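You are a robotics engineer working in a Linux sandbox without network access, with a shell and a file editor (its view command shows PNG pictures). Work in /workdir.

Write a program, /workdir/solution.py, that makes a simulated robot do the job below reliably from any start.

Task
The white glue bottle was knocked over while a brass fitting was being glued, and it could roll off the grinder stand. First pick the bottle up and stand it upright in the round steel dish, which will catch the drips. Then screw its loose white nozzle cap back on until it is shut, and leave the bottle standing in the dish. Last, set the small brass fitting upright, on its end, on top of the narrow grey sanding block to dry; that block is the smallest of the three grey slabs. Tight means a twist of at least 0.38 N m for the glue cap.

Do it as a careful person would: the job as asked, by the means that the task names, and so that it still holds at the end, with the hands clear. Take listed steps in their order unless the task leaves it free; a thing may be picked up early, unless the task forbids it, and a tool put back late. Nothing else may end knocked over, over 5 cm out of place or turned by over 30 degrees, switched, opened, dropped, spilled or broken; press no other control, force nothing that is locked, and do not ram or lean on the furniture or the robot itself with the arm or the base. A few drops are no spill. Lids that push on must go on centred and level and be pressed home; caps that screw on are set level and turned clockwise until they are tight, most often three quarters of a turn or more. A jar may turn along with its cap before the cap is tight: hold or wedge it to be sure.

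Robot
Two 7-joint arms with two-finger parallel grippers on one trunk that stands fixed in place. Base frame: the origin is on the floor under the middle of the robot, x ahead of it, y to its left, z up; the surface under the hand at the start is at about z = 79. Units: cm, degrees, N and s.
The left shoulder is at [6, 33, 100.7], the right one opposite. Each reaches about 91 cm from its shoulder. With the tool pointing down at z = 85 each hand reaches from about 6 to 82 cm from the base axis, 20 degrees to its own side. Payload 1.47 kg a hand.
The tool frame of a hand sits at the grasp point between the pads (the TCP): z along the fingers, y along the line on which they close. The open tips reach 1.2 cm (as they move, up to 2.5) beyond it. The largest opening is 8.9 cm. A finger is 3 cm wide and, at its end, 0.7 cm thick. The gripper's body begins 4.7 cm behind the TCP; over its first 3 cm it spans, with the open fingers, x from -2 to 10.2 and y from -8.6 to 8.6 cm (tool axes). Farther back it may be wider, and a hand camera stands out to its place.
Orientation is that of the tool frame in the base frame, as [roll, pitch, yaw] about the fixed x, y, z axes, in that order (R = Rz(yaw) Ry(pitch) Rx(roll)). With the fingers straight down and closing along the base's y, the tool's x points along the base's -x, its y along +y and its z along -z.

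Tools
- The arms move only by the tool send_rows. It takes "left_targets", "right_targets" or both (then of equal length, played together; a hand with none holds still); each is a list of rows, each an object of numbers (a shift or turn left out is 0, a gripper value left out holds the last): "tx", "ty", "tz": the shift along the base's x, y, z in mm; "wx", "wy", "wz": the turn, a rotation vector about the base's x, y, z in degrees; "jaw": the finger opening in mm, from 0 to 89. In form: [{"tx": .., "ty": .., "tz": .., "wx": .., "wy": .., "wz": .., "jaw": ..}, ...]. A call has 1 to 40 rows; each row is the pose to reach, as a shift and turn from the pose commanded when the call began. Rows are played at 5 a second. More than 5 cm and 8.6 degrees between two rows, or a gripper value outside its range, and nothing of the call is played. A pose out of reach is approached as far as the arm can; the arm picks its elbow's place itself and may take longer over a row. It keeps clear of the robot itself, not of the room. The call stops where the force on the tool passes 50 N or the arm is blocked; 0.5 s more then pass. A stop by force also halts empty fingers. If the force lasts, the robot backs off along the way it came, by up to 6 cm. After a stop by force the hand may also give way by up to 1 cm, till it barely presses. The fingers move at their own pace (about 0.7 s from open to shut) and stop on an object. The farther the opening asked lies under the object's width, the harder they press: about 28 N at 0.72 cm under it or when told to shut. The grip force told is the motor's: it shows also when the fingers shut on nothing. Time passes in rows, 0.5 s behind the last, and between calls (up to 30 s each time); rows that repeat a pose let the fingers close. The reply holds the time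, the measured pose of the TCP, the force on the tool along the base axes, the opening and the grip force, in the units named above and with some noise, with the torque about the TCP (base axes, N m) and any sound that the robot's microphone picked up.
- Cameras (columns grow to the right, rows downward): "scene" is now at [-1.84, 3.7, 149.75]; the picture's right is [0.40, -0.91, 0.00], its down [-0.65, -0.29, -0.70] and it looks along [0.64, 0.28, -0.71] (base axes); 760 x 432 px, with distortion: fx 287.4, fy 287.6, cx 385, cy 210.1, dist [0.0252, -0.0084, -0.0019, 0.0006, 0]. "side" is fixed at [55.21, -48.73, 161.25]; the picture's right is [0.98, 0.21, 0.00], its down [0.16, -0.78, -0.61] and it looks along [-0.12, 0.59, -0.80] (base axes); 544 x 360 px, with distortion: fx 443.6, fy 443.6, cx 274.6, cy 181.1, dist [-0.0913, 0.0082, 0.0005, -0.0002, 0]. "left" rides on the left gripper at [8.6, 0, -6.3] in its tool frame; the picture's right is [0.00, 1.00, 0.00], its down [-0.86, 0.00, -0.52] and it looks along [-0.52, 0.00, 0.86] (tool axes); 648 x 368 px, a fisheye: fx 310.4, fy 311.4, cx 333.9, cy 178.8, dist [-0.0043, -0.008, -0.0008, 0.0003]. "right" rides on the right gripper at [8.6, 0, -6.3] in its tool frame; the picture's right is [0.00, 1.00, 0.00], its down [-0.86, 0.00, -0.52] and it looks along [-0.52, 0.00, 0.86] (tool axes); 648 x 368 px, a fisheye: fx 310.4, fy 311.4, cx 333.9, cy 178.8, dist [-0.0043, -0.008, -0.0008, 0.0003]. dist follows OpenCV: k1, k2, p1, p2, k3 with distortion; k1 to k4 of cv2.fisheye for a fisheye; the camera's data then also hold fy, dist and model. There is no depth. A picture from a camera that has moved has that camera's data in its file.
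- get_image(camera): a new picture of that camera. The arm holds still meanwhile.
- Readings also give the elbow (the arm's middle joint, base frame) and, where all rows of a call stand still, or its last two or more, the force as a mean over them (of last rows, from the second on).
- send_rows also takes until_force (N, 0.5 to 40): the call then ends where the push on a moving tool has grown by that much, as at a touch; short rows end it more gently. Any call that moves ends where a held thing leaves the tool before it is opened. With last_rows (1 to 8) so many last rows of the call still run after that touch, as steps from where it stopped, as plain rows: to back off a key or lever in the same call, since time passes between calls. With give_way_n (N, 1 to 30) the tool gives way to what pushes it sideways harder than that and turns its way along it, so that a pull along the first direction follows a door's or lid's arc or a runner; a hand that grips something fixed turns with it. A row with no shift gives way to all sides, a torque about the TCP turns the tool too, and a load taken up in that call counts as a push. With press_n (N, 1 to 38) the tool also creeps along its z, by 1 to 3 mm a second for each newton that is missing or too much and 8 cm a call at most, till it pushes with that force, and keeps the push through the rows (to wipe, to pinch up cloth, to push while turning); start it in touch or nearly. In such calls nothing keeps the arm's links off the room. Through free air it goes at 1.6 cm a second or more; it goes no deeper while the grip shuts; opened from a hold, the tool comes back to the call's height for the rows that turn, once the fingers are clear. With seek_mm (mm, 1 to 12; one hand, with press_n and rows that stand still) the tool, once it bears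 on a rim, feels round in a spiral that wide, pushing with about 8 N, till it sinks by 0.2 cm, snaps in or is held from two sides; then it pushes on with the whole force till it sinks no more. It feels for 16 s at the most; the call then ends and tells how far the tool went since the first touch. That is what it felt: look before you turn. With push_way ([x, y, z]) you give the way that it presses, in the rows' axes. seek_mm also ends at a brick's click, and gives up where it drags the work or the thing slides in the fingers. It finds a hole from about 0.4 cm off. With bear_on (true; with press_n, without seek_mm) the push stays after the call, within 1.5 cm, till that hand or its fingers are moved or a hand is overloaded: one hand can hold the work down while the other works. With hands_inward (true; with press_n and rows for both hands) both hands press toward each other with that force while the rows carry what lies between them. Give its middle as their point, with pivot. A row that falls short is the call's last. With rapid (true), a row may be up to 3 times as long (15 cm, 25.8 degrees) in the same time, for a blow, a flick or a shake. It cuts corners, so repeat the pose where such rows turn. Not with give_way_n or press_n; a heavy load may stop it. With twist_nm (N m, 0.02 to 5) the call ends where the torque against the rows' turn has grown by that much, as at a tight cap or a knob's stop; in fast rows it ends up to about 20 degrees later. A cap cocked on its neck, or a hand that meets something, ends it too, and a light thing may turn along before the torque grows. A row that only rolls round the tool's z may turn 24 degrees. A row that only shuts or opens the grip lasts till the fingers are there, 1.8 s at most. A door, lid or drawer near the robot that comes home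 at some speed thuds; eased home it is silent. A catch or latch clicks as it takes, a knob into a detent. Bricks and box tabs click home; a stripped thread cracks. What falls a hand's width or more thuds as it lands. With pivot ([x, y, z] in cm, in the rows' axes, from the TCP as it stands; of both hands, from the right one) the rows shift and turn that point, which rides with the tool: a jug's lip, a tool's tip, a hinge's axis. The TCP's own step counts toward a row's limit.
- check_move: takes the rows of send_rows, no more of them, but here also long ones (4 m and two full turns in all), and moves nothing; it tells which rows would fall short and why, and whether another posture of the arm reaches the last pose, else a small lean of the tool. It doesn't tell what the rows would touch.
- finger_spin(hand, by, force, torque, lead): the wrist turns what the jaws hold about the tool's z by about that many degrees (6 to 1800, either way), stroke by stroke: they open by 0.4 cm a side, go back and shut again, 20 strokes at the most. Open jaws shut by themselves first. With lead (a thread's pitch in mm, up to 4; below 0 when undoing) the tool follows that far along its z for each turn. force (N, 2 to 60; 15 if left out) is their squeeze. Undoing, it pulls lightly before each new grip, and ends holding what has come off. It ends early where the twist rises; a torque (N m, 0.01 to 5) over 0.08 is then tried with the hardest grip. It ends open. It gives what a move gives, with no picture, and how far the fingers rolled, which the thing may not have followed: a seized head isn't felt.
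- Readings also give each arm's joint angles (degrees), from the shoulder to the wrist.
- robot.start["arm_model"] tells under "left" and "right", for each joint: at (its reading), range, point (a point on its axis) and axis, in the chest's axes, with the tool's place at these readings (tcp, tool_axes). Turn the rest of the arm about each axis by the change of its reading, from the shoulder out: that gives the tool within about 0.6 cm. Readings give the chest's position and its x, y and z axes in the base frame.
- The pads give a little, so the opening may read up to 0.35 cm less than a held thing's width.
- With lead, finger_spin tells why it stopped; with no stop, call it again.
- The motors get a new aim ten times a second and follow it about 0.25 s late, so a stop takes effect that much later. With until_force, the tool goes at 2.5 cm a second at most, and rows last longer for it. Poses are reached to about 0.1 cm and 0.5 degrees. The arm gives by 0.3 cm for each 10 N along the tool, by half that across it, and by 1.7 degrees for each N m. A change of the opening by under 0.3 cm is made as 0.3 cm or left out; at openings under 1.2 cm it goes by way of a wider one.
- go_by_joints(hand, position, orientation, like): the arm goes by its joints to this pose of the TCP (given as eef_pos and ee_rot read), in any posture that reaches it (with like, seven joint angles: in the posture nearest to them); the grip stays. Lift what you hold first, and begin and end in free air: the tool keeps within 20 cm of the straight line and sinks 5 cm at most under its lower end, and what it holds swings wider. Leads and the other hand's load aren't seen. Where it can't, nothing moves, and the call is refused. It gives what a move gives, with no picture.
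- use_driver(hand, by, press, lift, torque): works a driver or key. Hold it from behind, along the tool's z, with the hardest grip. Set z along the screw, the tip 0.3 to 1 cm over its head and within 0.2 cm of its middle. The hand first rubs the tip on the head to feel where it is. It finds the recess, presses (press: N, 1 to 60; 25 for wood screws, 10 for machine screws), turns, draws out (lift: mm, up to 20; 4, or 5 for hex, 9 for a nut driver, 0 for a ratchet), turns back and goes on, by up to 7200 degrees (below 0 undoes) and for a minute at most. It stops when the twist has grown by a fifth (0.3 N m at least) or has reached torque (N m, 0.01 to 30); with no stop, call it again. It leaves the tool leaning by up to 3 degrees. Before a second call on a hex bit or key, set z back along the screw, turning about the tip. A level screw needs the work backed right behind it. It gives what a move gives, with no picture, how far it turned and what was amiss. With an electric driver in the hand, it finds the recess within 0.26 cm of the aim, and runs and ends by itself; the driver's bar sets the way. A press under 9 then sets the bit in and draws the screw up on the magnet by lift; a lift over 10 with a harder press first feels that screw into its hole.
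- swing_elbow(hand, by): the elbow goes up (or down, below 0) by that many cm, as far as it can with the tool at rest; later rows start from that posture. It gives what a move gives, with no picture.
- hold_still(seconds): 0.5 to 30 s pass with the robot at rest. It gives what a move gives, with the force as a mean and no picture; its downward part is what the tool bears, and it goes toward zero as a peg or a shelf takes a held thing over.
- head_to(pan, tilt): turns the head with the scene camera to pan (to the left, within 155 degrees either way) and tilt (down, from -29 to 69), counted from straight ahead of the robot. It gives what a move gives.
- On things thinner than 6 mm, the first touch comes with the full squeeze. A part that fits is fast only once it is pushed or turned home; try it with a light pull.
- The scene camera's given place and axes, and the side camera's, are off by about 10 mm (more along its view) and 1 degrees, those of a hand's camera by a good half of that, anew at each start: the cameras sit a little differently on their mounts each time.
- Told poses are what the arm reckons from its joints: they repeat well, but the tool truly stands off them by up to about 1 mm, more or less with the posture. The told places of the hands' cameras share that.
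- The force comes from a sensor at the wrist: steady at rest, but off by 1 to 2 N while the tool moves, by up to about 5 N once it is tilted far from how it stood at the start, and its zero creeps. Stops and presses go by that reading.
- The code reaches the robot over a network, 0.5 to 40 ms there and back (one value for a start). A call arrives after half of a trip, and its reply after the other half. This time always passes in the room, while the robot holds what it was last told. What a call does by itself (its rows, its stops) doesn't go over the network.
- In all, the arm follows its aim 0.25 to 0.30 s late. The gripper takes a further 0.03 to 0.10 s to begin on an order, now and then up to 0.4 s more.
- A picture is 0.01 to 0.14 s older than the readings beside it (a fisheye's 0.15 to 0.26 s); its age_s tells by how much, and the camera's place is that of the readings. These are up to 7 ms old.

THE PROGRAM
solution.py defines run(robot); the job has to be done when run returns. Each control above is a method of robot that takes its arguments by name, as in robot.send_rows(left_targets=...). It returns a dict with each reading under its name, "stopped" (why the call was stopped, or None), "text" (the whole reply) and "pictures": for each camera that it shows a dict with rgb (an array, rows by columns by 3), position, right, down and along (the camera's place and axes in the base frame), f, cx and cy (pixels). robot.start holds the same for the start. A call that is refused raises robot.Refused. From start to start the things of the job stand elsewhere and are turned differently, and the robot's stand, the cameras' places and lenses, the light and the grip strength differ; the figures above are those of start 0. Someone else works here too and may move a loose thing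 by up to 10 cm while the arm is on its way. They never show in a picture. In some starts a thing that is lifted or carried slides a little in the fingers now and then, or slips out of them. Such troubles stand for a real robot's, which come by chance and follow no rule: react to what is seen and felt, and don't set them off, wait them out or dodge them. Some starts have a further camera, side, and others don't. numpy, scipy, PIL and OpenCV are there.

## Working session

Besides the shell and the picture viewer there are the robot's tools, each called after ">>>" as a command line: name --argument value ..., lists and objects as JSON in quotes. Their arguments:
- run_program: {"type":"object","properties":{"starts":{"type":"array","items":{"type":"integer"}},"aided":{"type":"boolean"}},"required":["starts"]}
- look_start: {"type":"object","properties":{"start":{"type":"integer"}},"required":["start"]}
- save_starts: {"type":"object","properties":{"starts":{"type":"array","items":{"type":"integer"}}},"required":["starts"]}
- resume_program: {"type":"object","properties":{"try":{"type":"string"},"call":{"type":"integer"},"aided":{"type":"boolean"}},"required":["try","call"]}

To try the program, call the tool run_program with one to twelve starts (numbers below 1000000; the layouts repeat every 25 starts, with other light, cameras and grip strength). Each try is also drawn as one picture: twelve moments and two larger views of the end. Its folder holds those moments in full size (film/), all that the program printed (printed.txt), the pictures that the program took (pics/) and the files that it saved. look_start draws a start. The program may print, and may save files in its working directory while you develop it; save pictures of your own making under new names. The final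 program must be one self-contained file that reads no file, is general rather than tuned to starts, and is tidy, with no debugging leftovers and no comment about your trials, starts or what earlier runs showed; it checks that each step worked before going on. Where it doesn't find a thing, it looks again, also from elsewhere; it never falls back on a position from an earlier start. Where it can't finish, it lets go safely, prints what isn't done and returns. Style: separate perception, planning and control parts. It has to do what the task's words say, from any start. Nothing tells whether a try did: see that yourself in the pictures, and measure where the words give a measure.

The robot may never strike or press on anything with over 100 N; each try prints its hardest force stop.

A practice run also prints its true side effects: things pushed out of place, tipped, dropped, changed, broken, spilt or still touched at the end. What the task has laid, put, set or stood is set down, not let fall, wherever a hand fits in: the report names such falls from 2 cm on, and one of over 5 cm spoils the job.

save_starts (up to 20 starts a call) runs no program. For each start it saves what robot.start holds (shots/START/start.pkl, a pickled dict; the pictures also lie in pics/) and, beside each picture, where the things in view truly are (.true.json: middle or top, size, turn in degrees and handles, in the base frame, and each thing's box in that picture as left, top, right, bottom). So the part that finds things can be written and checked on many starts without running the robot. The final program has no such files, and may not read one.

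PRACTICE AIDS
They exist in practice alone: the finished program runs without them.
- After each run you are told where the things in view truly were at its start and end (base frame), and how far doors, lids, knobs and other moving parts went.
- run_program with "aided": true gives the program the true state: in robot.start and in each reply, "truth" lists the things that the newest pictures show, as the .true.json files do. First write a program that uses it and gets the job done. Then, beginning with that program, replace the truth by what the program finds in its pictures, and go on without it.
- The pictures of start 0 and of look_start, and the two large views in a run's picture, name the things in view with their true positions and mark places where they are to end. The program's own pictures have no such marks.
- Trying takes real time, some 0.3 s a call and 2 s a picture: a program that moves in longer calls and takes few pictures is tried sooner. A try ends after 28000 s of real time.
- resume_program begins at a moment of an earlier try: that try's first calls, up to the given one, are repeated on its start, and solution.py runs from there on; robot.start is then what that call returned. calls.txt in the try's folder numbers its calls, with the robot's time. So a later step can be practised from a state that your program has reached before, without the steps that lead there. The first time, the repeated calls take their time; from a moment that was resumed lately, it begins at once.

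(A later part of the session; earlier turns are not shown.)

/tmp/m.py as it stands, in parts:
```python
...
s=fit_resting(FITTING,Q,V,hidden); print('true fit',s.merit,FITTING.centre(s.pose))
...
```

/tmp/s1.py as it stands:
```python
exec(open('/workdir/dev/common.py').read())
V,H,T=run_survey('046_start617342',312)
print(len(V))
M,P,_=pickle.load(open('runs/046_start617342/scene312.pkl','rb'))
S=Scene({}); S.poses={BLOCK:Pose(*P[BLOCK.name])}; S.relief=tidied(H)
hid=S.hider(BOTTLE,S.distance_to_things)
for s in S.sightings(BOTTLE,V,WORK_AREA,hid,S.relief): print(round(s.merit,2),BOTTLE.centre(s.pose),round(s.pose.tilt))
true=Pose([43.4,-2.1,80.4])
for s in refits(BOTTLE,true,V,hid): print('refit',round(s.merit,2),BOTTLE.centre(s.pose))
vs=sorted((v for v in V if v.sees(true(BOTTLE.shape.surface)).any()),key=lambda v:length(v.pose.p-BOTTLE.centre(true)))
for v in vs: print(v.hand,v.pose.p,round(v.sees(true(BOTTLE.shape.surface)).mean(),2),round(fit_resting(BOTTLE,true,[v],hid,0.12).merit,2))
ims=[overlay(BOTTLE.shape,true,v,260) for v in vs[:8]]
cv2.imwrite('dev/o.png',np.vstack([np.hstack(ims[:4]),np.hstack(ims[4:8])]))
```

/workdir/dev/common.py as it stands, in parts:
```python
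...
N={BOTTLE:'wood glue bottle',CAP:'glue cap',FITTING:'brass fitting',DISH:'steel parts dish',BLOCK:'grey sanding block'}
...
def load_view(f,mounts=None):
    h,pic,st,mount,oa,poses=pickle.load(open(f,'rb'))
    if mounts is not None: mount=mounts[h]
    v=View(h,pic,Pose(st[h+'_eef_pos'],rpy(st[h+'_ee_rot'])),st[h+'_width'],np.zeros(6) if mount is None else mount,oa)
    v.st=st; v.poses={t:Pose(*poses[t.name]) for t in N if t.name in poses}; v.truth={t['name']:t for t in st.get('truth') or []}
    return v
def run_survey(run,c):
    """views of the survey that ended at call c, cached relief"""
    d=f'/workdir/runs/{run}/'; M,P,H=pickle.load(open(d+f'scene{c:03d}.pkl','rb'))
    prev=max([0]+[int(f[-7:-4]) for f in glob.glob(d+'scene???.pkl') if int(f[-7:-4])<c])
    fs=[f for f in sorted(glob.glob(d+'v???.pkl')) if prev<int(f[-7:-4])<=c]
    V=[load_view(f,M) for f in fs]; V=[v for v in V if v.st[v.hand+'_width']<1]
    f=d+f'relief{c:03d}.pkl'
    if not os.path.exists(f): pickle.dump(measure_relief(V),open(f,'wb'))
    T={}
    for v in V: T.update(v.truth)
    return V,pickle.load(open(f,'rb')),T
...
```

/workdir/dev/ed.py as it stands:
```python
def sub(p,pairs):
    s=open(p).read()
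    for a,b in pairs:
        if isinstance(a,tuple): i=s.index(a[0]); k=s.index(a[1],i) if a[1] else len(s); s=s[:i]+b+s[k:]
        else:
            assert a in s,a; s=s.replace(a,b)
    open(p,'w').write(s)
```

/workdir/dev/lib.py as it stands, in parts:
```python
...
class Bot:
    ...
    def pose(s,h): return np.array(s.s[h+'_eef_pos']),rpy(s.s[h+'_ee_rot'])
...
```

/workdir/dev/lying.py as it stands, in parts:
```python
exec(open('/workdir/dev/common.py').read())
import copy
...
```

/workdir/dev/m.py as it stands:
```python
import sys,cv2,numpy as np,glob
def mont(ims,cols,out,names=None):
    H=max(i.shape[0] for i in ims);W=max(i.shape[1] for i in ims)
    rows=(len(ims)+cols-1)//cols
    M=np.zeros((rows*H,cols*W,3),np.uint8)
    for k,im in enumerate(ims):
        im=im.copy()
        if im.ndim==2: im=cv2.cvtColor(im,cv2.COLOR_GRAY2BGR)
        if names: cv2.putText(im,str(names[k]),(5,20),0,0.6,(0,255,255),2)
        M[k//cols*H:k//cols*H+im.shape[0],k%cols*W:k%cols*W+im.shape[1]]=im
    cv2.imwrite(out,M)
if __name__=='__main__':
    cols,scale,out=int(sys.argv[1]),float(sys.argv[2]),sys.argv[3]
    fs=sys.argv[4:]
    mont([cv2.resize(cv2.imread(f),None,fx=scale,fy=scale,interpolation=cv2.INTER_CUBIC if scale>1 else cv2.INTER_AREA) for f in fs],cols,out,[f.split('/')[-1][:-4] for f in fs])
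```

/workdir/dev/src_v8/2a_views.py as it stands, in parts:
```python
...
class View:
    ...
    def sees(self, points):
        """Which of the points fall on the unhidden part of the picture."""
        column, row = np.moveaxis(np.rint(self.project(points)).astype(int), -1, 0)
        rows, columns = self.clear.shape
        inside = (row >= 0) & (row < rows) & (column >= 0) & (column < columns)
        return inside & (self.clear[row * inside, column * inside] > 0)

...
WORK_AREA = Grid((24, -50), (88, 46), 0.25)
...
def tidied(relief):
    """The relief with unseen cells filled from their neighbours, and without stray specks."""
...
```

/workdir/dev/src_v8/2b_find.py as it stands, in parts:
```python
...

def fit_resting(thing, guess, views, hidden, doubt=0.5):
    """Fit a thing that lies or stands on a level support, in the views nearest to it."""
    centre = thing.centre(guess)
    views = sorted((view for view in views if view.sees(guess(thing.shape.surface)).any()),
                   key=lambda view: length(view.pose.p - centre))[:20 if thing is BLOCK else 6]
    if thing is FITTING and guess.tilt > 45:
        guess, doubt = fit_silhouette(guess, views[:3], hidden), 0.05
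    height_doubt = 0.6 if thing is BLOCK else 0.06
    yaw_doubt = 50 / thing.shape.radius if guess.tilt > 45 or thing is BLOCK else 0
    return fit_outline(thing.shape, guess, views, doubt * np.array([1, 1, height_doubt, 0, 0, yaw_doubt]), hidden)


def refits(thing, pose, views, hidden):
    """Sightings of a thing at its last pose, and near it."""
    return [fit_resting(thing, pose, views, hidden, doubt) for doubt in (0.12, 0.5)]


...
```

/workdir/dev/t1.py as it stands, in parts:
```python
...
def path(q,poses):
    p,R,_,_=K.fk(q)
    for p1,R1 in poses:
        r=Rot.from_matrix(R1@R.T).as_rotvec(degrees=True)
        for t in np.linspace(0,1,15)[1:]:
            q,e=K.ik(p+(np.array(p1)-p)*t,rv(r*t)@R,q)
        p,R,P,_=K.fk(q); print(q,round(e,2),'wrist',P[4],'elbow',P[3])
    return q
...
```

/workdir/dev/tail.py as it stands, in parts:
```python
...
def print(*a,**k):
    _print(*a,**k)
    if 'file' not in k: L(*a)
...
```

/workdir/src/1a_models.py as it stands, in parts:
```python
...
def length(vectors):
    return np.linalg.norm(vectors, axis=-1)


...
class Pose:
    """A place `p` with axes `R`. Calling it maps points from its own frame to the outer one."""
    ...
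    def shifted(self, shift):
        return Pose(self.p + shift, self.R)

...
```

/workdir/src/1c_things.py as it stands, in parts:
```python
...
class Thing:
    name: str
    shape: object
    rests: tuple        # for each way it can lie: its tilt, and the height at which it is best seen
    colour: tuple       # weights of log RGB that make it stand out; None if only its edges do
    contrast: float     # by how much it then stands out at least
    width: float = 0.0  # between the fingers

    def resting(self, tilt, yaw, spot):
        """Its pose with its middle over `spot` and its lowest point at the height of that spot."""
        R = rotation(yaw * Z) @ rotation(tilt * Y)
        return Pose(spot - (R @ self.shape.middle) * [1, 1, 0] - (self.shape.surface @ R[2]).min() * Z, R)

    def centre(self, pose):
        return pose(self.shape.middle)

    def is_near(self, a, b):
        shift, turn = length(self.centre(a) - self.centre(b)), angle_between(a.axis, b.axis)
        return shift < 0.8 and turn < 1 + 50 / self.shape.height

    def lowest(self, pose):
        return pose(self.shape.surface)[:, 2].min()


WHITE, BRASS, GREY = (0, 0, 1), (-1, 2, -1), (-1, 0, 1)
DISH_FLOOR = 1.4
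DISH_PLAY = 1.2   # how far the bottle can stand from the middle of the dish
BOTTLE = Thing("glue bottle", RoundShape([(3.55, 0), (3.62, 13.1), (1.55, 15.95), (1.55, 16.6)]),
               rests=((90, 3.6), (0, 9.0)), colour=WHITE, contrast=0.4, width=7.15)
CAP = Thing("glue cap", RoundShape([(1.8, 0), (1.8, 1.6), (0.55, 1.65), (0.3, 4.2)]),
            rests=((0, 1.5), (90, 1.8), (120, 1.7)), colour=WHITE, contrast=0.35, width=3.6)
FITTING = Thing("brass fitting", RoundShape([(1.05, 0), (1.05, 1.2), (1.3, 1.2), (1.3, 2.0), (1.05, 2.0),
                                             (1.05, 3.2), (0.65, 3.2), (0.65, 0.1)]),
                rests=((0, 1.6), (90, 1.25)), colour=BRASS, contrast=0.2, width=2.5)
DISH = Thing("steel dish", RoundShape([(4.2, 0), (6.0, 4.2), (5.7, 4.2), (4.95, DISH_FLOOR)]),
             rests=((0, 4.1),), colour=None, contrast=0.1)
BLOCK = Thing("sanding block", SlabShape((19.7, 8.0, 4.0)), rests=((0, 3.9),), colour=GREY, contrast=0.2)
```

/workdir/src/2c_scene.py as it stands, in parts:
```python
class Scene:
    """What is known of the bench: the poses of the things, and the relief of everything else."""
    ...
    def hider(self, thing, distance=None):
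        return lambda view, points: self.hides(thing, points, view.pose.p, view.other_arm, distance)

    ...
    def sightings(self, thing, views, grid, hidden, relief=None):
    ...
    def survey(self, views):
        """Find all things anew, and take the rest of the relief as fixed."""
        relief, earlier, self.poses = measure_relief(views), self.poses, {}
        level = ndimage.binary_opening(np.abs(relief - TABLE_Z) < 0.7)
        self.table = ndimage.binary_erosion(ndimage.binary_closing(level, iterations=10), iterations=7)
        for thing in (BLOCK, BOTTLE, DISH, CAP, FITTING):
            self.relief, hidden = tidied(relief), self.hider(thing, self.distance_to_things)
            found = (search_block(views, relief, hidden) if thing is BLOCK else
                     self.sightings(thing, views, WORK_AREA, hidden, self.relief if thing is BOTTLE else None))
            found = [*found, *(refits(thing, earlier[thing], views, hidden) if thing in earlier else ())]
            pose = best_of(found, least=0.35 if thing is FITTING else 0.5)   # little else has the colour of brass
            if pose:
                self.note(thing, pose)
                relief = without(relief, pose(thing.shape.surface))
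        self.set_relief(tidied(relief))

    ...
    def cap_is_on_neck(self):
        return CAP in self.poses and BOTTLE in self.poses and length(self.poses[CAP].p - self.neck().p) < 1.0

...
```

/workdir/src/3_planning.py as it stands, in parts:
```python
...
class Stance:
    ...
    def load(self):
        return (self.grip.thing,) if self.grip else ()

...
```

```bash
cd /workdir && cat src/3_planning.py
```

```text
# ======================================================================================
# Planning: where to grip, where to look from, and by which way to get there
# ======================================================================================

HOVER = 9.0            # the hand looks at a thing from this far before it goes in
CAP_GRIP_HEIGHT = 1.0  # on its skirt
LOOK_GAP = 5.0         # the cap is this far over the neck when both are looked at
MARGINS = (3.0, 2.3, 1.6)   # kept to everything on an arm's way: the first that leaves a way
LOW_WAYS = ((2.0, 1.0), (1.6, 4.0))   # margin and climb: a small part is carried low, so that it can't fall far
SLACKS = (0.0, 0.7, 1.4, 2.1)   # how far a hand may reach into the relief, which fills the room under overhangs
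DISH_SLIDE = 9.0       # the dish is slid this far if it is in the way
STROKE = 75            # one turn of the wrist on the cap
REST_JOINTS = np.array([0.0, -58, -5, 134, -5, 105, -125])
WORK_JOINTS = np.array([25.0, -15, 3, 108, 0, 88, 0])
LEVERS = np.array([0.8, 0.8, 0.6, 0.6, 0.3, 0.4, 0.2])   # about how far the arm sweeps for a degree of each joint
CAMERA = np.array([8.6, 0.0, -6.3])
GAZE = unit(np.array([-0.62, 0.0, 0.78]))   # a line of sight that passes clear of the fingers


def survey_poses(hand, shift):
    """Two rows of neighbouring views for the relief, then two turned ones for the calibration."""
    views = ((35, 26, 112, 20, -5), (36, 18, 112, 10, -5), (37, 10, 112, 0, -5), (37, 2, 111, 0, -5),
             (44, -1, 115, 0, 28), (44, 6, 116, 0, 28), (44, 13, 116, 5, 28), (44, 20, 116, 10, 28),
             (40, 10, 110, 80, -5), (40, 6, 110, 170, -30))
    side = SIDE[hand]
    return [Pose([x, y * side, z], tool_axes(yaw * side, lean)).shifted(shift) for x, y, z, yaw, lean in views]


def opening_for(thing, play=2.4):
    return min(FULL_OPENING, thing.width + play)


def drawn_back(tool, distance=HOVER):
    """The tool out of a grip: straight up if it points down more or less, else back along its fingers."""
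    return tool.shifted(distance * (Z if tool.tilt > 130 else -tool.axis))


def lifted(tool, thing):
    """The tool once it has taken the thing up. A small thing leaves by the way that the hand came."""
    return tool.shifted(5 * Z) if thing is BOTTLE or tool.tilt > 130 else drawn_back(tool)


def way_out(tool):
    return [drawn_back(tool, distance) for distance in np.linspace(0, HOVER, 4)]


def moved_along(tool, thing, before, after):
    """The tool pose shifted and turned as the thing was from one pose to the other."""
    centre = thing.centre(before)
    return tool.turned(swing(before.axis, after.axis), centre).shifted(thing.centre(after) - centre)


def set_at(pose, spot, axis=Z):
    """The pose with its foot on the spot and its axis this way, turned as little as that takes."""
    return Pose(spot, rotation(swing(pose.axis, axis)) @ pose.R)


def places_on(thing, spots, tilts=(0,)):
    """Poses of the thing on the spots, turned any way, each with a cost: its spot's, and more if it is tilted."""
    return [(thing.resting(tilt, yaw, spot), cost + tilt / 10)
            for (spot, cost), tilt, yaw in itertools.product(spots, tilts, range(0, 360, 12))]


def dish_places(scene):
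    middle = scene.dish_floor()
    return places_on(BOTTLE, [(middle, 0.0)] + [(middle + 0.6 * heading(yaw), 1.5) for yaw in range(0, 360, 90)])


def block_places(scene):
    along = scene.poses[BLOCK].R[:, 0]
    return places_on(FITTING, [(scene.block_top() + shift * along, 0.3 * abs(shift)) for shift in (0, -3, 3)])


def table_spots(scene, thing):
    """A few roomy spots on the table, not far from the thing, each with a cost."""
    spots = BENCH.points(TABLE_Z)[::10, ::10][scene.table[::10, ::10]]
    costs = 20 / scene.distance(spots + 2 * Z, (thing,)).clip(0.1) + length(spots - scene.poses[thing].p) / 15
    return [(spots[index], costs[index]) for index in np.argsort(costs)[:4]]


@dataclass(frozen=True)
class Grip:
    """A thing in the hand, with its pose in the tool frame."""
    thing: Thing
    pose: Pose

    @staticmethod
    def on(thing, pose, tool):
        """The grip that comes of shutting the fingers on the thing: they draw it to their middle."""
        held = tool.inverse() @ pose
        centre, end_to_end = thing.centre(held), abs(held.axis[1]) > 0.7
        held = held.turned(swing(held.axis, held.axis * (Y if end_to_end else X + Z)), centre)
        return Grip(thing, held.shifted(-centre[1] * Y))

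    def tool_for(self, thing_pose):
        return thing_pose @ self.pose.inverse()


@dataclass(frozen=True)
class Stance:
    """An arm at one moment, real or planned."""
    hand: str
    tool: Pose
    opening: float
    grip: Grip = None
    joints: np.ndarray = None

    def load(self):
        return (self.grip.thing,) if self.grip else ()

    def hand_spheres(self):
        """The gripper and what it holds, in the tool frame."""
        spheres = gripper_spheres(round(self.opening, 1))
        if self.grip:
            surface = self.grip.pose(self.grip.thing.shape.surface)
            spheres = np.vstack([spheres, np.c_[surface, np.zeros(len(surface))]])
        return spheres


def straight(start, end, step=2.5, turn=6.5):
    """Tool poses in small steps from one pose to another, without the first."""
    shift, rotvec = end.p - start.p, rotation_vector(end.R @ start.R.T)
    count = int(max(length(shift) / step, length(rotvec) / turn)) + 1
    return [Pose(start.p + part * shift, rotation(part * rotvec) @ start.R) for part in np.arange(1, count + 1) / count]


def between(a, b, sweep):
    """Joint angles in steps of at most `sweep` from a to b, without the first."""
    return np.linspace(a, b, int(length((b - a) * LEVERS) / sweep) + 2)[1:]


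def join(ends, targets, is_clear):
    """A clear line of postures between the ends, or None: a tree grows from each end,
    by turns toward one of the targets and toward the other tree."""
    def grow(tree, target, most):
        branch = tree[length((np.array([each[-1] for each in tree]) - target) * LEVERS).argmin()]
        steps = list(itertools.takewhile(is_clear, between(branch[-1], target, 2.0)[:most]))
        tree += [branch + steps[:count] for count in range(len(steps), 0, -3)]
        return branch + steps

    trees = [[[end]] for end in ends]
    for turn, target in enumerate(targets):
        own = grow(trees[turn % 2], target, 6)
        other = grow(trees[1 - turn % 2], own[-1], 60)
        if np.allclose(own[-1], other[-1]):
            return (own + other[-2::-1])[::-1 if turn % 2 else 1]
    return None


def shortened(line, passable):
    """The corners that are left of a line of postures when it takes every short cut."""
    corners, at = [line[0]], 0
    while at < len(line) - 1:
        at = next((to for to in range(len(line) - 1, at + 1, -2) if passable(line[at], line[to])), at + 1)
        corners.append(line[at])
    return corners


def grasp_pose(thing, pose, height, yaw, lean):
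    """The tool pose that pinches the thing `height` up its axis, as deep in the fingers as its support allows.
    Leaning fingers take a small thing over their lower corner, where they reach deepest."""
    axes, pinch = tool_axes(yaw, lean), pose(height * Z)
    sine, cosine = np.abs(heading(lean)[1::-1])
    aside = 0 if thing is BOTTLE else min(0.5, 0.85 * sine)
    room = pinch[2] - thing.lowest(pose) - (0.4 if thing is CAP and not lean else 0.15)
    overlap = (room - (1.5 - aside) * sine) / cosine
    return Pose(pinch - np.sign(lean) * aside * axes[:, 0], axes).backed(max(0.7, finger_reach(thing.width) - overlap))


def grasp_choices(thing, pose):
    """Tool poses and openings that grip the thing, each with a cost for its awkwardness.
    The leans are those that the tool will have once the thing is upright."""
    lies, opening = pose.tilt > 45, opening_for(thing)
    if thing is BOTTLE:
        heights, leans = (9.5, 10.3, 11.1, 8.7), (62, 55, 69, 75, -62)
    elif lies:
        heights, leans = (1.6,), (58, 50, 42, 63, 74, 85, 105, -42, -50, -80, -105)
    else:
        heights, leans = (CAP_GRIP_HEIGHT if thing is CAP else 1.6,), (0, 15, -15, 25, -25, 35, -35)
    for height, lean in itertools.product(heights, leans):
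        cost = 0.3 * abs(height - heights[0]) + min(abs(lean - leans[0]), 60) / 30
        if not lies:
            for yaw in range(0, 360, 15):
                yield grasp_pose(thing, pose, height, yaw, lean), opening, cost
        elif pose.tilt - abs(lean) < 60:
            yaw = bearing(np.sign(lean) * pose.axis)
            yield grasp_pose(thing, pose, height, yaw, lean - np.sign(lean) * pose.tilt), opening, cost


def rough_grasp_choices(thing, pose):
    """Grips that are good enough to bring a small thing out of a corner:
    from any side, with little play, and if need be with the fingertips only."""
    lies, surface = pose.tilt > 45, pose(thing.shape.surface)
    backings = (0, 0.3, 0.6) if thing is FITTING and not lies else (0, 0.3)
    for turn, lean, backing in itertools.product(range(0, 360, 10), range(-60, 61, 12), backings):
        tool = grasp_pose(thing, pose, 1.6, bearing(pose.axis) + turn, lean).backed(backing).shifted(1.15 * backing * Z)
        span = 2 * np.abs((surface - tool.p) @ tool.R[:, 1]).max()
        askew = abs(heading(2 * turn)[1]) * lies
        yield tool, span + 1.0, 3 * askew + abs(lean) / 30 + 4 * backing


def ranked(choices):
    """The feasible ones of these (cost, choice) pairs as choices alone, the cheapest first."""
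    return [choice for cost, choice in sorted(choices, key=lambda pair: pair[0]) if cost < np.inf]


def worry(clearance):
    """The cost of coming this near to something."""
    return 8 * np.exp(-clearance / 0.8) if clearance > 0.1 else np.inf


def strain(joints):
    """The cost of a posture: for being unlike the usual one, and for being near its limits."""
    limits = max(0, abs(joints[6]) - 160) / 15 + max(0, 55 - joints[3]) / 15 + max(0, 15 - abs(joints[5])) / 15
    return length((joints - WORK_JOINTS)[:6]) / 150 + limits


class Planner:
    def __init__(self, arms, scene, slack=0.0):
        self.arms, self.scene, self.slack = arms, scene, slack
        self.dice = np.random.default_rng(0)

    def spheres(self, stance):
        """The whole arm in the base frame."""
        links = self.arms[stance.hand].link_spheres(stance.joints)
        return np.vstack([placed(stance.hand_spheres(), stance.tool), links])

    def clearance(self, spheres, ignore=(), other_arm=None, grace=0.0, slack=0.0):
        """The smallest gap between each set of spheres and anything else. The other arm is given more room;
        the table and the block, which are known well, count as farther by `grace`."""
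        centres, radii = spheres[..., :3], spheres[..., 3]
        to_support = self.scene.distance_to_supports(centres) - radii
        to_the_rest = self.scene.distance(centres, (*ignore, BLOCK), slack) - radii
        gaps = np.minimum(to_the_rest, to_support + grace * (to_support > -0.5))
        if other_arm is not None:
            gaps = np.minimum(gaps, (sphere_distance(centres, other_arm) - radii) / 2)
        return gaps.min(-1)

    def hand_clearance(self, stance, tools, ignore=(), other_arm=None):
        """The clearance of the gripper and its load at each of the tool poses."""
        spheres = np.array([placed(stance.hand_spheres(), tool) for tool in tools])
        return self.clearance(spheres, ignore + stance.load(), other_arm, grace=2.5, slack=self.slack)

    def trace(self, stance, tools, other_arm=None):
        """Follow tool poses as the arm would. Gives the stance at the end, or None if
        one is out of reach, and the clearance of the links at each."""
        arm, joints, clearances = self.arms[stance.hand], stance.joints, np.full(len(tools), -np.inf)
        for index, tool in enumerate(tools):
            joints = arm.solve(tool, joints)
            if joints is None:
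                return None, clearances
            clearances[index] = self.clearance(arm.link_spheres(joints), stance.load(), other_arm)
        return replace(stance, tool=tools[-1], joints=joints), clearances

    def onward(self, stance, tool):
        """The stance after a straight move to a tool pose nearby, or None."""
        return self.trace(stance, straight(stance.tool, tool))[0]

    def at_joints(self, stance, joints):
        return replace(stance, tool=self.arms[stance.hand].forward(joints)[0], joints=joints)

    def in_the_open(self, stance, other_arm, margin):
        """If the arm is in a tight spot, the clearest stance a short straight move away; else the stance itself."""
        def clearance(each):
            return self.clearance(self.spheres(each), stance.load(), other_arm)

        best, least = stance, clearance(stance) - 0.2
        for direction in (Z, -stance.tool.axis, -X):
            there = stance
            for _ in range(6):
                there = self.onward(there, there.tool.shifted(2 * direction)) if clearance(best) < margin else None
                if not there or clearance(there) < least:
                    break
                if clearance(there) > clearance(best) + 0.3:
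                    best = there
        return best

    def way(self, stance, goal, other_arm, margin, climb=np.inf):
        """Joint angles that lead to `goal` with a margin to everything, less of it near the ends; or None.
        The tool rises by no more than `climb` over the higher end."""
        def clearance(joints):
            there = self.at_joints(stance, joints)
            drips = stance.load() == (BOTTLE,) and (there.tool @ stance.grip.pose).tilt > 100
            if drips or there.tool.p[2] > ceiling:
                return -np.inf
            return self.clearance(self.spheres(there), stance.load(), other_arm)

        def is_clear(joints):
            return clearance(joints) >= min(margin, *(at_ends - 0.3 + 0.06 * length((ends - joints) * LEVERS)))

        def passable(a, b):
            return all(map(is_clear, self.dice.permutation(between(a, b, 2.0))))

        ends = np.array([stance.joints, goal])
        ceiling = max(self.at_joints(stance, joints).tool.p[2] for joints in ends) + climb
        at_ends = np.array([clearance(joints) for joints in ends])
        if passable(*ends):
            return ends
        on_line = ends[0] + self.dice.uniform(-0.2, 1.2, (1000, 1)).clip(0, 1) * (ends[1] - ends[0])
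        aside = self.dice.normal(size=(1000, 7)) * np.linspace(4, 22, 1000)[:, None] / LEVERS
        line = join(ends, (on_line + aside).clip(*self.arms[stance.hand].limits), is_clear)
        if line is None:
            return None
        corners = shortened(line, passable)[::-1]
        line = [corners[0], *(joints for a, b in zip(corners, corners[1:]) for joints in between(a, b, 2.0))]
        return shortened(line, passable)[::-1]

    def posture(self, hand, goal):
        """The joints with which the arm would arrive at the goal from its usual posture, or None."""
        arm = self.arms[hand]
        joints = arm.rolled(WORK_JOINTS, goal)
        for tool in straight(arm.forward(joints)[0], goal, step=12, turn=20):
            joints = arm.solve(tool, joints, any_roll=True)
            if joints is None:
                return None
        return joints if abs(joints[6]) < arm.limits[1, 6] else None

    def assess(self, stance, tools, ignore=(), other_arm=None):
        """The cost of passing through these tool poses and the stance at the first, or else (inf, None)."""
        cost = worry(self.hand_clearance(stance, tools, ignore, other_arm).min())
        joints = None if cost == np.inf else self.posture(stance.hand, tools[0])
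        if joints is None:
            return np.inf, None
        stance = replace(stance, tool=tools[0], joints=joints)
        last, link_clearance = self.trace(stance, tools, other_arm)
        if last is None:
            return np.inf, None
        return cost + strain(joints) + strain(last.joints) + worry(link_clearance.min()), stance

    def grasps(self, hand, thing, ignore=(), choices=grasp_choices):
        """The ways for this hand to grip the thing where it is, as (cost, stance at the grip)."""
        found = []
        for tool, opening, awkwardness in choices(thing, self.scene.poses[thing]):
            cost, stance = self.assess(Stance(hand, tool, opening), way_out(tool), (thing, *ignore))
            if stance:
                found.append((cost + awkwardness, stance))
        return sorted(found, key=lambda item: item[0])

    def cap_grasps(self, turning):
        """Stances in which to grip the cap along its axis, the best first, if the hand is to go on to `turning`."""
        return ranked((cost + length(stance.joints - turning.joints) / 150, stance)
                      for cost, stance in self.grasps(turning.hand, CAP)
                      if angle_between(-stance.tool.axis, self.scene.poses[CAP].axis) < 3)

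    def placings(self, hand, grip, places, support):
        """The ways to set the held thing in one of the places and to draw back, as (cost, stance at the place)."""
        found = []
        for place, awkwardness in places:
            tool = grip.tool_for(place)
            holding = Stance(hand, tool, grip.thing.width, grip)
            above = [tool.shifted(rise * Z) for rise in (0.5, 2.5, 5)]
            cost, stance = self.assess(holding, above, (support,))
            if stance:
                empty = Stance(hand, tool, opening_for(grip.thing, 1.2))
                cost += worry(self.hand_clearance(empty, way_out(tool), (grip.thing,)).min())
                found.append((cost + awkwardness, replace(stance, tool=tool)))
        return sorted((item for item in found if item[0] < np.inf), key=lambda item: item[0])

    def carries(self, thing, places, support=None, choices=grasp_choices):
        """Stances in which to grip the thing so that it can then be set in one of the places, the best first."""
        found = []
        for hand in SIDE:
            known = {}
            for cost, stance in self.grasps(hand, thing, choices=choices):
                grip = Grip.on(thing, self.scene.poses[thing], stance.tool)
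                kind = tuple(np.round(np.r_[grip.pose.p, grip.pose.axis], 1))
                if kind not in known:
                    known[kind] = self.placings(hand, grip, places, support)[:8] if len(known) < 40 else []
                if known[kind]:
                    later = min(more + length(stance.joints - end.joints) / 150 for more, end in known[kind])
                    found.append((cost + later, stance))
        return ranked(found)

    def handy_places(self, thing):
        """Places in which the thing, as it lies, can be gripped at the slant that it takes to stand it up."""
        places = []
        for (spot, cost), yaw in itertools.product(table_spots(self.scene, thing), range(0, 360, 30)):
            pose = thing.resting(self.scene.poses[thing].tilt, yaw, spot)
            slanted = way_out(grasp_pose(thing, pose, 1.6, yaw, -50))
            stances = [Stance(hand, slanted[0], opening_for(thing)) for hand in SIDE]
            cost += min(self.assess(stance, slanted, (thing,))[0] for stance in stances)
            places.append((pose, cost))
        return [place for place in places if place[1] < np.inf]

    def room_to_grip(self, thing):
        """The clearance of the roomiest grip on a small thing."""
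        return max(self.hand_clearance(Stance(None, tool, opening), way_out(tool), (thing,)).min()
                   for tool, opening, _ in rough_grasp_choices(thing, self.scene.poses[thing]))

    def slides(self, shift):
        """Stances in which to grip the bottle so that the dish can be slid by it, the best first."""
        riders, found = self.scene.riders(), []
        for hand in SIDE:
            for cost, stance in self.grasps(hand, BOTTLE, riders[2:])[:40]:
                end = stance.tool.shifted(shift + DISH_PLAY * unit(shift))
                tools = [stance.tool, *straight(stance.tool, end), *way_out(end)]
                found.append((cost + self.assess(stance, tools, riders)[0], stance))
        return ranked(found)

    def dish_shift(self, thing):
        """The slide of the dish that makes most room to grip a small thing, or None if none helps."""
        least, found = self.room_to_grip(thing) + 0.2, []
        for shift in filter(self.scene.dish_can_slide, (DISH_SLIDE * heading(yaw) for yaw in range(0, 360, 15))):
            scene = copy(self.scene)
            scene.poses = scene.poses_after_slide(shift)
            room = Planner(self.arms, scene).room_to_grip(thing)
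            found.append((-room if room > least else np.inf, shift))
        return next(filter(self.slides, ranked(found)), None)

    def screwings(self):
        """Pairs of stances, the best first: one hand on the cap at the start of a stroke, the other on the bottle."""
        neck, found = self.scene.neck(), []
        for turner in SIDE:
            holds = [item for item in self.grasps(OTHER[turner], BOTTLE, (CAP,)) if item[1].tool.R[2, 0] < 0][:30]
            for yaw in range(0, 360, 15):
                first = grasp_pose(CAP, neck, CAP_GRIP_HEIGHT, yaw, 0)
                sweep = [first.shifted(6 * Z)] + [first.turned(-k / 4 * STROKE * Z, first.p) for k in range(5)]
                cost, turning = self.assess(Stance(turner, first, opening_for(CAP, 1.0)), sweep, (BOTTLE, CAP))
                if turning:
                    gripper = turning.hand_spheres()
                    swept = np.vstack([self.spheres(turning), *(placed(gripper, tool) for tool in sweep)])
                    sight = capsule(neck(Z), sweep[0](CAMERA), 1.2)
                    for hold_cost, holding in holds:
                        holder = self.spheres(holding)
                        gaps = [(sphere_distance(each[:, :3], holder) - each[:, 3]).min() for each in (swept, sight)]
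                        crowding = worry(gaps[0]) + worry(gaps[1] + 1)
                        found.append((cost + hold_cost + crowding, (replace(turning, tool=first), holding)))
        return ranked(found)

    def screwing(self):
        """The best of those pairs in which the holding hand can get past the other while that waits over the neck."""
        pairs = self.screwings()
        for turning, holding in pairs[:48:3]:
            waiting = self.onward(turning, turning.tool.shifted(LOOK_GAP * Z))
            before = self.onward(holding, drawn_back(holding.tool))
            parked = self.at_joints(holding, REST_JOINTS)
            if waiting and before and self.way(parked, before.joints, self.spheres(waiting), MARGINS[0]) is not None:
                return turning, holding
        if not pairs:
            raise NoWay("there is no room for both hands at the bottle")
        return pairs[0]

    def lookouts(self, stance, things, other_arm, used=()):
        """Stances in which this hand's camera has a free view of the things, unlike the `used` ones; best first."""
        poses, found = self.scene.poses, []
        aim = np.mean([thing.centre(poses[thing]) for thing in things], 0)
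        for yaw, lean, distance in itertools.product(range(0, 360, 30), (-20, 0, 20), (25, 32, 39)):
            axes = tool_axes(yaw, lean)
            tool = Pose(aim - axes @ (CAMERA + distance * GAZE), axes)
            cost, there = self.assess(stance, [tool], (), other_arm)
            if there:
                cost += worry(self.clearance(self.spheres(there), (), other_arm) / 3)
                for thing in things:
                    surface = poses[thing](thing.shape.surface)
                    cost += 6 * self.scene.hides(thing, surface, tool(CAMERA), other_arm).mean()
                cost += sum(max(0, 5 - length(tool(CAMERA) - old.tool(CAMERA)) / 4) for old in used)
                found.append((cost + length(there.joints - stance.joints) / 300 + distance / 30, there))
        return ranked(found)
```

View /workdir/dev/o.png

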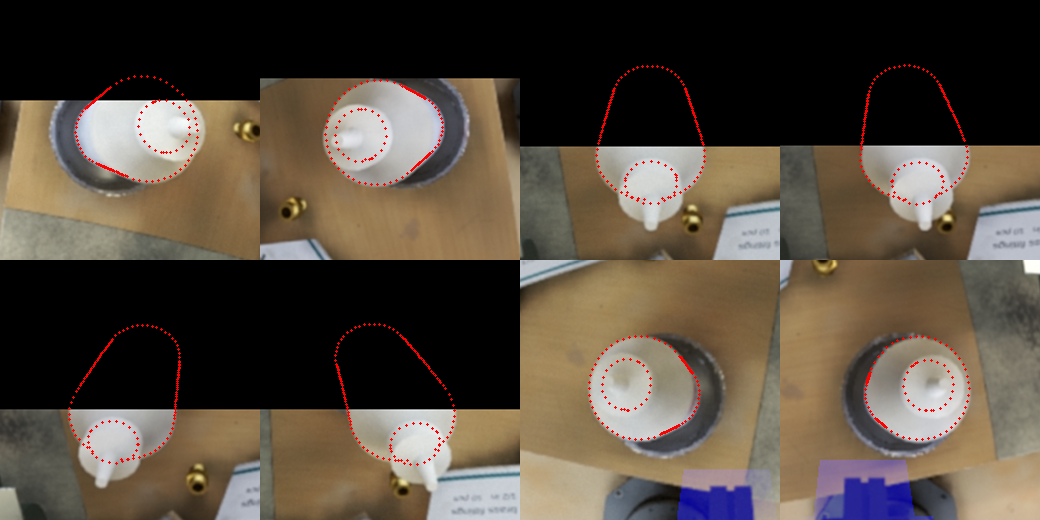

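```bash
cd /workdir && cat > /tmp/e.py <<'E'
exec(open('dev/ed.py').read())
sub('src/2b_find.py',[('''    """Fit a thing that lies or stands on a level support, in the views nearest to it."""
    centre = thing.centre(guess)
    views = sorted((view for view in views if view.sees(guess(thing.shape.surface)).any()),
                   key=lambda view: length(view.pose.p - centre))[:20 if thing is BLOCK else 6]
''','''    """Fit a thing that lies or stands on a level support, in the views that show most of it from nearest by."""
    def worth(view):
        return view.sees(guess(thing.shape.surface)).mean() / length(view.pose.p - thing.centre(guess))

    views = sorted(filter(worth, views), key=worth, reverse=True)[:20 if thing is BLOCK else 6]
''')])
sub('src/1c_things.py',[('DISH_PLAY = 1.2   # how far the bottle can stand from the middle of the dish','DISH_PLAY = 2.6   # how far the lifted bottle goes from the middle of the dish before it takes the dish along')])
E
python3 /tmp/e.py; python3 /tmp/s1.py | sort -r | grep -v '^left\|^right' | head -6; ls dev; nproc; ls runs/045_start503117 runs/045_start503117/pics | head -30; ls runs | wc -l
```

```text
refit 0.56 [43.3  -2.08 88.73]
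refit 0.55 [43.3  -2.08 88.7 ]
20
0.57 [43.3  -2.08 88.73] 0
0.47 [43.28 -2.04 87.31] 0
0.43 [72.6  -2.03 82.63] 90
__pycache__
cache_031_start633327_0.pkl
cache_031_start633327_37.pkl
cache_039_start46903_35.pkl
cache_039_start68107_35.pkl
cache_045_start617342_0.pkl
cache_045_start617342_37.pkl
cache_045_start617342_38.pkl
cache_045_start729861_0.pkl
cache_045_start834409_0.pkl
cloud_031_start633327_37.pkl
cloud_045_start617342_0.pkl
cloud_045_start617342_37.pkl
cloud_045_start729861_0.pkl
cloud_045_start834409_0.pkl
common.py
crop.py
drops.py
ed.py
lib.py
logs.sh
lying.py
m.py
mont.py
nook.py
o.png
probe.py
slides.py
src_v1
src_v3
src_v4
src_v5
src_v6
src_v7
src_v8
summ.py
t1.py
t2.py
t3.py
t4.py
t5.py
t6.py
tail.py
vis.py
2
runs/045_start503117:
calls.txt
film
film.png
pics
printed.txt
solution.py

runs/045_start503117/pics:
000_left.json
000_left.png
000_right.json
000_right.png
000_scene.json
000_scene.png
000_side.json
000_side.png
013_left.json
013_left.png
016_left.json
016_left.png
020_left.json
020_left.png
023_left.json
023_left.png
026_left.json
026_left.png
030_left.json
030_left.png
033_left.json
127
```

```bash
cd /workdir && for d in runs/*; do n=$(ls $d/scene???.pkl 2>/dev/null | wc -l); [ $n -gt 0 ] && echo -n "$(basename $d):$n "; done; echo; cat src/4_control.py
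```

```text
012_start0:7 014_start0:2 015_start19:3 015_start2:1 015_start21:1 015_start5:2 016_start19:3 016_start24:3 016_start8:1 016_start9:3 017_start1:5 017_start19:5 017_start24:5 017_start9:5 018_start19:6 018_start3:3 018_start4:6 018_start9:6 019_start10:3 019_start4:3 019_start6:2 019_start7:3 020_start11:1 020_start12:1 020_start13:1 020_start14:1 020_start15:1 021_start16:1 021_start17:4 021_start18:1 021_start20:4 022_start17:1 022_start20:1 022_start22:1 022_start23:1 023_start0:2 023_start1:2 023_start10:2 023_start7:2 034_start2:1 034_start9:1 035_start15:3 035_start2:1 035_start4:3 035_start9:2 042_start13:1 042_start46903:1 042_start5:2 042_start68107:1 043_start13:8 043_start4:7 043_start5:9 043_start7:7 046_start617342:2 
# ======================================================================================
# Control: the robot's calls and readings
# ======================================================================================

class Rig:
    """The robot with its latest readings, and what its hands hold."""

    ROWS_PER_CALL = 26
    SQUEEZE = 1.15

    def __init__(self, robot):
        self.robot, self.readings = robot, dict(robot.start)
        self.grips = dict.fromkeys(SIDE)
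        self.released = {}   # the pose in which each thing last left the fingers

    def call(self, control, **arguments):
        """Use a control; gives the reason why it stopped early, or None."""
        try:
            reply = getattr(self.robot, control)(**arguments)
        except self.robot.Refused as refusal:
            raise Setback(f"the robot refused {control}: {refusal}") from refusal
        self.readings.update(reply)
        return reply.get("stopped")

    def tool(self, hand):
        axes = Rotation.from_euler("xyz", self.readings[f"{hand}_ee_rot"], degrees=True).as_matrix()
        return Pose(self.readings[f"{hand}_eef_pos"], axes)

    def opening(self, hand):
        return self.readings[f"{hand}_width"]

    def stance(self, hand):
        joints = np.array(self.readings[f"{hand}_joint angles"])
        return Stance(hand, self.tool(hand), self.opening(hand), self.grips[hand], joints)

    def picture(self, hand):
        self.call("hold_still", seconds=0.5)
        self.check_grips()
        self.call("get_image", camera=hand)
        return self.readings["pictures"][hand]

    def lift_force(self, hand):
        """The upward force on the tool at rest."""
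        self.call("hold_still", seconds=0.6)
        return self.readings.get(f"{hand}_mean force", self.readings[f"{hand}_ft_force"])[2]

    def twist(self, hand):
        """The torque on the tool about the vertical."""
        return self.readings[f"{hand}_moment"][2]

    def end_grip(self, hand):
        grip, self.grips[hand] = self.grips[hand], None
        if grip:
            self.released[grip.thing] = self.tool(hand) @ grip.pose

    def check_grips(self):
        for hand, grip in self.grips.items():
            if grip and not 0.3 - self.SQUEEZE < self.opening(hand) - grip.thing.width < 1.4:
                self.end_grip(hand)
                raise Setback(f"the {grip.thing.name} is not in the {hand} hand")

    def rows(self, hand, tools):
        start = self.tool(hand)
        steps = [np.r_[10 * (tool.p - start.p), rotation_vector(tool.R @ start.R.T)] for tool in tools]
        return {f"{hand}_targets": [dict(zip(("tx", "ty", "tz", "wx", "wy", "wz"), step.tolist())) for step in steps]}

    def follow(self, hand, tools, **options):
        """Send the hand through the tool poses; gives the reason why it stopped early, or None."""
        for first in range(0, len(tools), self.ROWS_PER_CALL):
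            if first and not self.is_at(hand, tools[first - 1]):
                return "it fell short"
            stopped = self.call("send_rows", **self.rows(hand, tools[first:first + self.ROWS_PER_CALL]), **options)
            self.check_grips()
            if stopped:
                return stopped
        return None

    def is_at(self, hand, goal):
        tool = self.tool(hand)
        return length(tool.p - goal.p) < 1.0 and turn_between(tool, goal) < 2.0

    def move(self, hand, tools, **options):
        """Like `follow`, for a move that has to get to its end."""
        stopped = self.follow(hand, tools, **options)
        if stopped or not self.is_at(hand, tools[-1]):
            raise Setback(f"the {hand} hand did not get through its move: {stopped or 'it fell short'}")

    def slide_to(self, hand, goal, step=2.5, **options):
        self.move(hand, straight(self.tool(hand), goal, step), **options)

    def lower_to_touch(self, hand, depth, force):
        """Go down slowly; tells whether something was met within `depth`."""
        tool = self.tool(hand)
        return bool(self.follow(hand, straight(tool, tool.shifted(-depth * Z), step=0.12), until_force=force))

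    def turn(self, hand, about, angle, step, **options):
        """Turn clockwise about the vertical through a point; gives the reason for an early stop, or None."""
        tool, count = self.tool(hand), int(np.ceil(abs(angle) / step))
        return self.follow(hand, [tool.turned(-angle * (k + 1) / count * Z, about) for k in range(count)], **options)

    def take_posture(self, stance):
        """Go to a stance nearby by the joints; tells whether the robot agreed to."""
        angles = Rotation.from_matrix(stance.tool.R).as_euler("xyz", degrees=True)
        try:
            stopped = self.call("go_by_joints", hand=stance.hand, position=stance.tool.p.tolist(),
                                orientation=angles.tolist(), like=stance.joints.tolist())
        except Setback:
            return False
        self.check_grips()
        if stopped:
            raise Setback(f"the {stance.hand} hand did not get through its move: {stopped}")
        return True

    def set_opening(self, hand, opening):
        self.end_grip(hand)
        if abs(self.opening(hand) - opening) > 0.2:
            self.call("send_rows", **{f"{hand}_targets": [{"jaw": 10 * opening}]})

    def grip(self, hand, thing, pose):
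        self.set_opening(hand, thing.width - self.SQUEEZE)
        self.grips[hand] = Grip.on(thing, pose, self.tool(hand))
        self.check_grips()
```

```bash
cd /workdir && cat > /tmp/s2.py <<'E'
exec(open('/workdir/dev/common.py').read())
new=fit_resting
import re
src=open('/workdir/dev/src_v8/2b_find.py').read(); a=src.index('def fit_resting'); b=src.index('def refits')
ns=dict(globals()); exec(src[a:b],ns); old=ns['fit_resting']
part=int(sys.argv[1]); out=[]
fs=sorted(glob.glob('runs/0[2-4]*/scene???.pkl'))
for f in fs[part::2]:
    d=os.path.dirname(f)+'/'; c=int(f[-7:-4])
    try:
        M,P,H=pickle.load(open(f,'rb'))
        prev=max([0]+[int(g[-7:-4]) for g in glob.glob(d+'scene???.pkl') if int(g[-7:-4])<c])
        V=[load_view(g,M) for g in sorted(glob.glob(d+'v???.pkl')) if prev<int(g[-7:-4])<=c]; V=[v for v in V if v.st[v.hand+'_width']<1]
    except Exception as e: continue
    if len(V)<8: continue
    poses={t:Pose(*P[t.name]) for t in N if t.name in P}
    T={}
    for v in V: T.update(v.truth)
    S=Scene({}); line=f'{f[5:-13]:16s}{c:4d}'
    for t in (BLOCK,BOTTLE,DISH,CAP):
        if t not in poses: continue
        if t is not BLOCK:
            hid=S.hider(t,S.distance_to_things); g=poses[t].shifted([.2,-.2,0])
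            r=[fn(t,g,V,hid) for fn in (old,new)]
            e=[length((t.centre(s.pose)-T[N[t]]['centre'])[:2]) if N[t] in T else length((t.centre(s.pose)-t.centre(poses[t]))[:2]) for s in r]
            ex=''
            if t is BOTTLE and CAP in poses and length(poses[CAP].p-(poses[BOTTLE]@Pose(16.6*Z)).p)<1:
                S.poses[CAP]=poses[CAP]; ex=new(t,g,V,S.hider(t,S.distance_to_things)).merit; del S.poses[CAP]
            out.append((t.name,poses[t].tilt<10,r[0].merit,r[1].merit,*e,ex or np.nan,f))
        S.poses[t]=poses[t]
pickle.dump(out,open(f'/tmp/s2_{part}.pkl','wb'))
E
(python3 /tmp/s2.py 0 & python3 /tmp/s2.py 1; wait); python3 - <<'E'
import pickle,numpy as np
np.set_printoptions(precision=2,suppress=True,linewidth=200)
o=sum((pickle.load(open(f'/tmp/s2_{k}.pkl','rb')) for k in (0,1)),[])
for key in sorted({x[:2] for x in o}):
    a=np.array([x[2:7] for x in o if x[:2]==key]); print(key,len(a),'min',np.nanmin(a,0),'p10',np.nanpercentile(a,10,0),'med',np.nanmedian(a,0),'max',np.nanmax(a,0))
E
```

```text
('glue bottle', np.False_) 31 min [0.77 0.77 0.02 0.02  nan] p10 [0.8  0.78 0.06 0.05  nan] med [0.86 0.8  0.11 0.12  nan] max [0.93 0.92 0.17 0.21  nan]
('glue bottle', np.True_) 40 min [0.56 0.62 0.   0.   0.74] p10 [0.63 0.67 0.04 0.05 0.81] med [0.7  0.72 0.1  0.09 0.86] max [0.81 0.82 0.17 0.18 0.92]
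('glue cap', np.False_) 2 min [0.47 0.47 0.13 0.13  nan] p10 [0.51 0.51 0.14 0.14  nan] med [0.7  0.7  0.19 0.19  nan] max [0.93 0.93 0.25 0.25  nan]
('glue cap', np.True_) 72 min [0.52 0.52 0.01 0.01  nan] p10 [0.67 0.7  0.04 0.04  nan] med [0.75 0.75 0.09 0.09  nan] max [0.88 0.88 0.18 0.18  nan]
('steel dish', np.True_) 74 min [0.52 0.52 0.02 0.01  nan] p10 [0.57 0.57 0.03 0.02  nan] med [0.63 0.61 0.08 0.09  nan] max [0.71 0.7  0.27 0.19  nan]<stdin>:5: RuntimeWarning: All-NaN slice encountered
numpy/lib/_nanfunctions_impl.py:1617: RuntimeWarning: All-NaN slice encountered
  return fnb._ureduce(a,
```

```bash
cd /workdir && cat > /tmp/s3.py <<'E'
exec(open('/workdir/dev/common.py').read())
part=int(sys.argv[1]); out=[]
fs=sorted(glob.glob('runs/0[2-4]*/scene???.pkl'))
for f in fs[part::2]:
    d=os.path.dirname(f)+'/'; c=int(f[-7:-4])
    try:
        M,P,H=pickle.load(open(f,'rb'))
        prev=max([0]+[int(g[-7:-4]) for g in glob.glob(d+'scene???.pkl') if int(g[-7:-4])<c])
        V=[load_view(g,M) for g in sorted(glob.glob(d+'v???.pkl')) if prev<int(g[-7:-4])<=c]; V=[v for v in V if v.st[v.hand+'_width']<1]
    except Exception as e: continue
    if len(V)<8: continue
    poses={t:Pose(*P[t.name]) for t in N if t.name in P}
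    if DISH not in poses: continue
    S=Scene({}); S.relief=H; S.poses={t:poses[t] for t in (BLOCK,BOTTLE) if t in poses}
    s=list(S.sightings(DISH,V,WORK_AREA,S.hider(DISH,S.distance_to_things)))
    good=max([x.merit for x in s if length(x.pose.p-poses[DISH].p)<0.7]+[0]); bad=max([x.merit for x in s if length(x.pose.p-poses[DISH].p)>=0.7]+[0])
    out.append((good,bad,f))
pickle.dump(out,open(f'/tmp/s3_{part}.pkl','wb'))
E
(python3 /tmp/s3.py 0 & python3 /tmp/s3.py 1; wait); python3 - <<'E'
import pickle,numpy as np
np.set_printoptions(precision=2,suppress=True,linewidth=200)
o=sum((pickle.load(open(f'/tmp/s3_{k}.pkl','rb')) for k in (0,1)),[])
a=np.array([x[:2] for x in o]); print(np.sort(a[:,0])[:20]); print(np.sort(a[:,1])[::-1][:20])
E
```

```text
[0.52 0.53 0.55 0.55 0.56 0.56 0.57 0.57 0.57 0.57 0.57 0.57 0.58 0.58 0.58 0.58 0.58 0.58 0.58 0.58]
[0.27 0.25 0.23 0.21 0.19 0.   0.   0.   0.   0.   0.   0.   0.   0.   0.   0.   0.   0.   0.   0.  ]
```

```bash
cd /workdir && cat > /tmp/e.py <<'E'
exec(open('dev/ed.py').read())
sub('src/1c_things.py',[('''    width: float = 0.0  # between the fingers
''','''    width: float = 0.0  # between the fingers
    merit: float = 0.5  # a sighting counts from this merit on; lower where little else looks like the thing
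'''),("colour=BRASS, contrast=0.2, width=2.5)","colour=BRASS, contrast=0.2, width=2.5, merit=0.35)"),
("colour=None, contrast=0.1)","colour=None, contrast=0.1, merit=0.4)")])
sub('src/2c_scene.py',[('''        relief, earlier, self.poses = measure_relief(views), self.poses, {}
''','''        relief, earlier = measure_relief(views), self.poses
        self.poses = {CAP: earlier[CAP]} if self.cap_is_on_neck() else {}   # there it hides the bottle's neck
'''),('''            self.relief, hidden = tidied(relief), self.hider(thing, self.distance_to_things)
''','''            self.poses.pop(thing, None)
            self.relief, hidden = tidied(relief), self.hider(thing, self.distance_to_things)
'''),('''least=0.35 if thing is FITTING else 0.5)   # little else has the colour of brass''','''least=thing.merit)''')])
E
python3 /tmp/e.py && cat > /tmp/s4.py <<'E'
exec(open('/workdir/dev/common.py').read())
V,H,T=run_survey('046_start617342',312)
measure_relief=lambda v:H.copy()
_bo=best_of
def best_of(s,least=.5):
    s=list(s); print(sorted([round(float(x.merit),2) for x in s])[::-1][:4]); return _bo(s,least)
for early in (0,1):
    S=Scene({}); S.poses=dict(V[0].poses) if early else {}; S.survey(V)
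    print({t.name:t.centre(p) for t,p in S.poses.items()})
E
python3 /tmp/s4.py; ./build.sh dev 3 045_start617342 206
```

```text
[0.69, 0.28, 0.27, 0.27]
[0.57, 0.47, 0.36, 0.36]
[0.6]
[0.58, 0.45, 0.44, 0.41]
[0.58, 0.29, 0.1]
{'sanding block': array([72.83,  1.59, 83.6 ]), 'glue bottle': array([43.3 , -2.08, 88.73]), 'steel dish': array([43.23, -2.2 , 81.09]), 'glue cap': array([43.36, -2.08, 99.11]), 'brass fitting': array([58.69,  3.02, 80.6 ])}
[0.69, 0.69, 0.69, 0.28]
[0.58, 0.57, 0.57, 0.47]
[0.61, 0.61, 0.6]
[0.58, 0.58, 0.48, 0.4]
[0.58, 0.46, 0.45, 0.28]
{'sanding block': array([72.84,  1.58, 83.59]), 'glue bottle': array([43.29, -2.06, 89.09]), 'steel dish': array([43.24, -2.19, 81.09]), 'glue cap': array([43.29, -2.02, 99.15]), 'brass fitting': array([58.69,  3.02, 80.6 ])}
```

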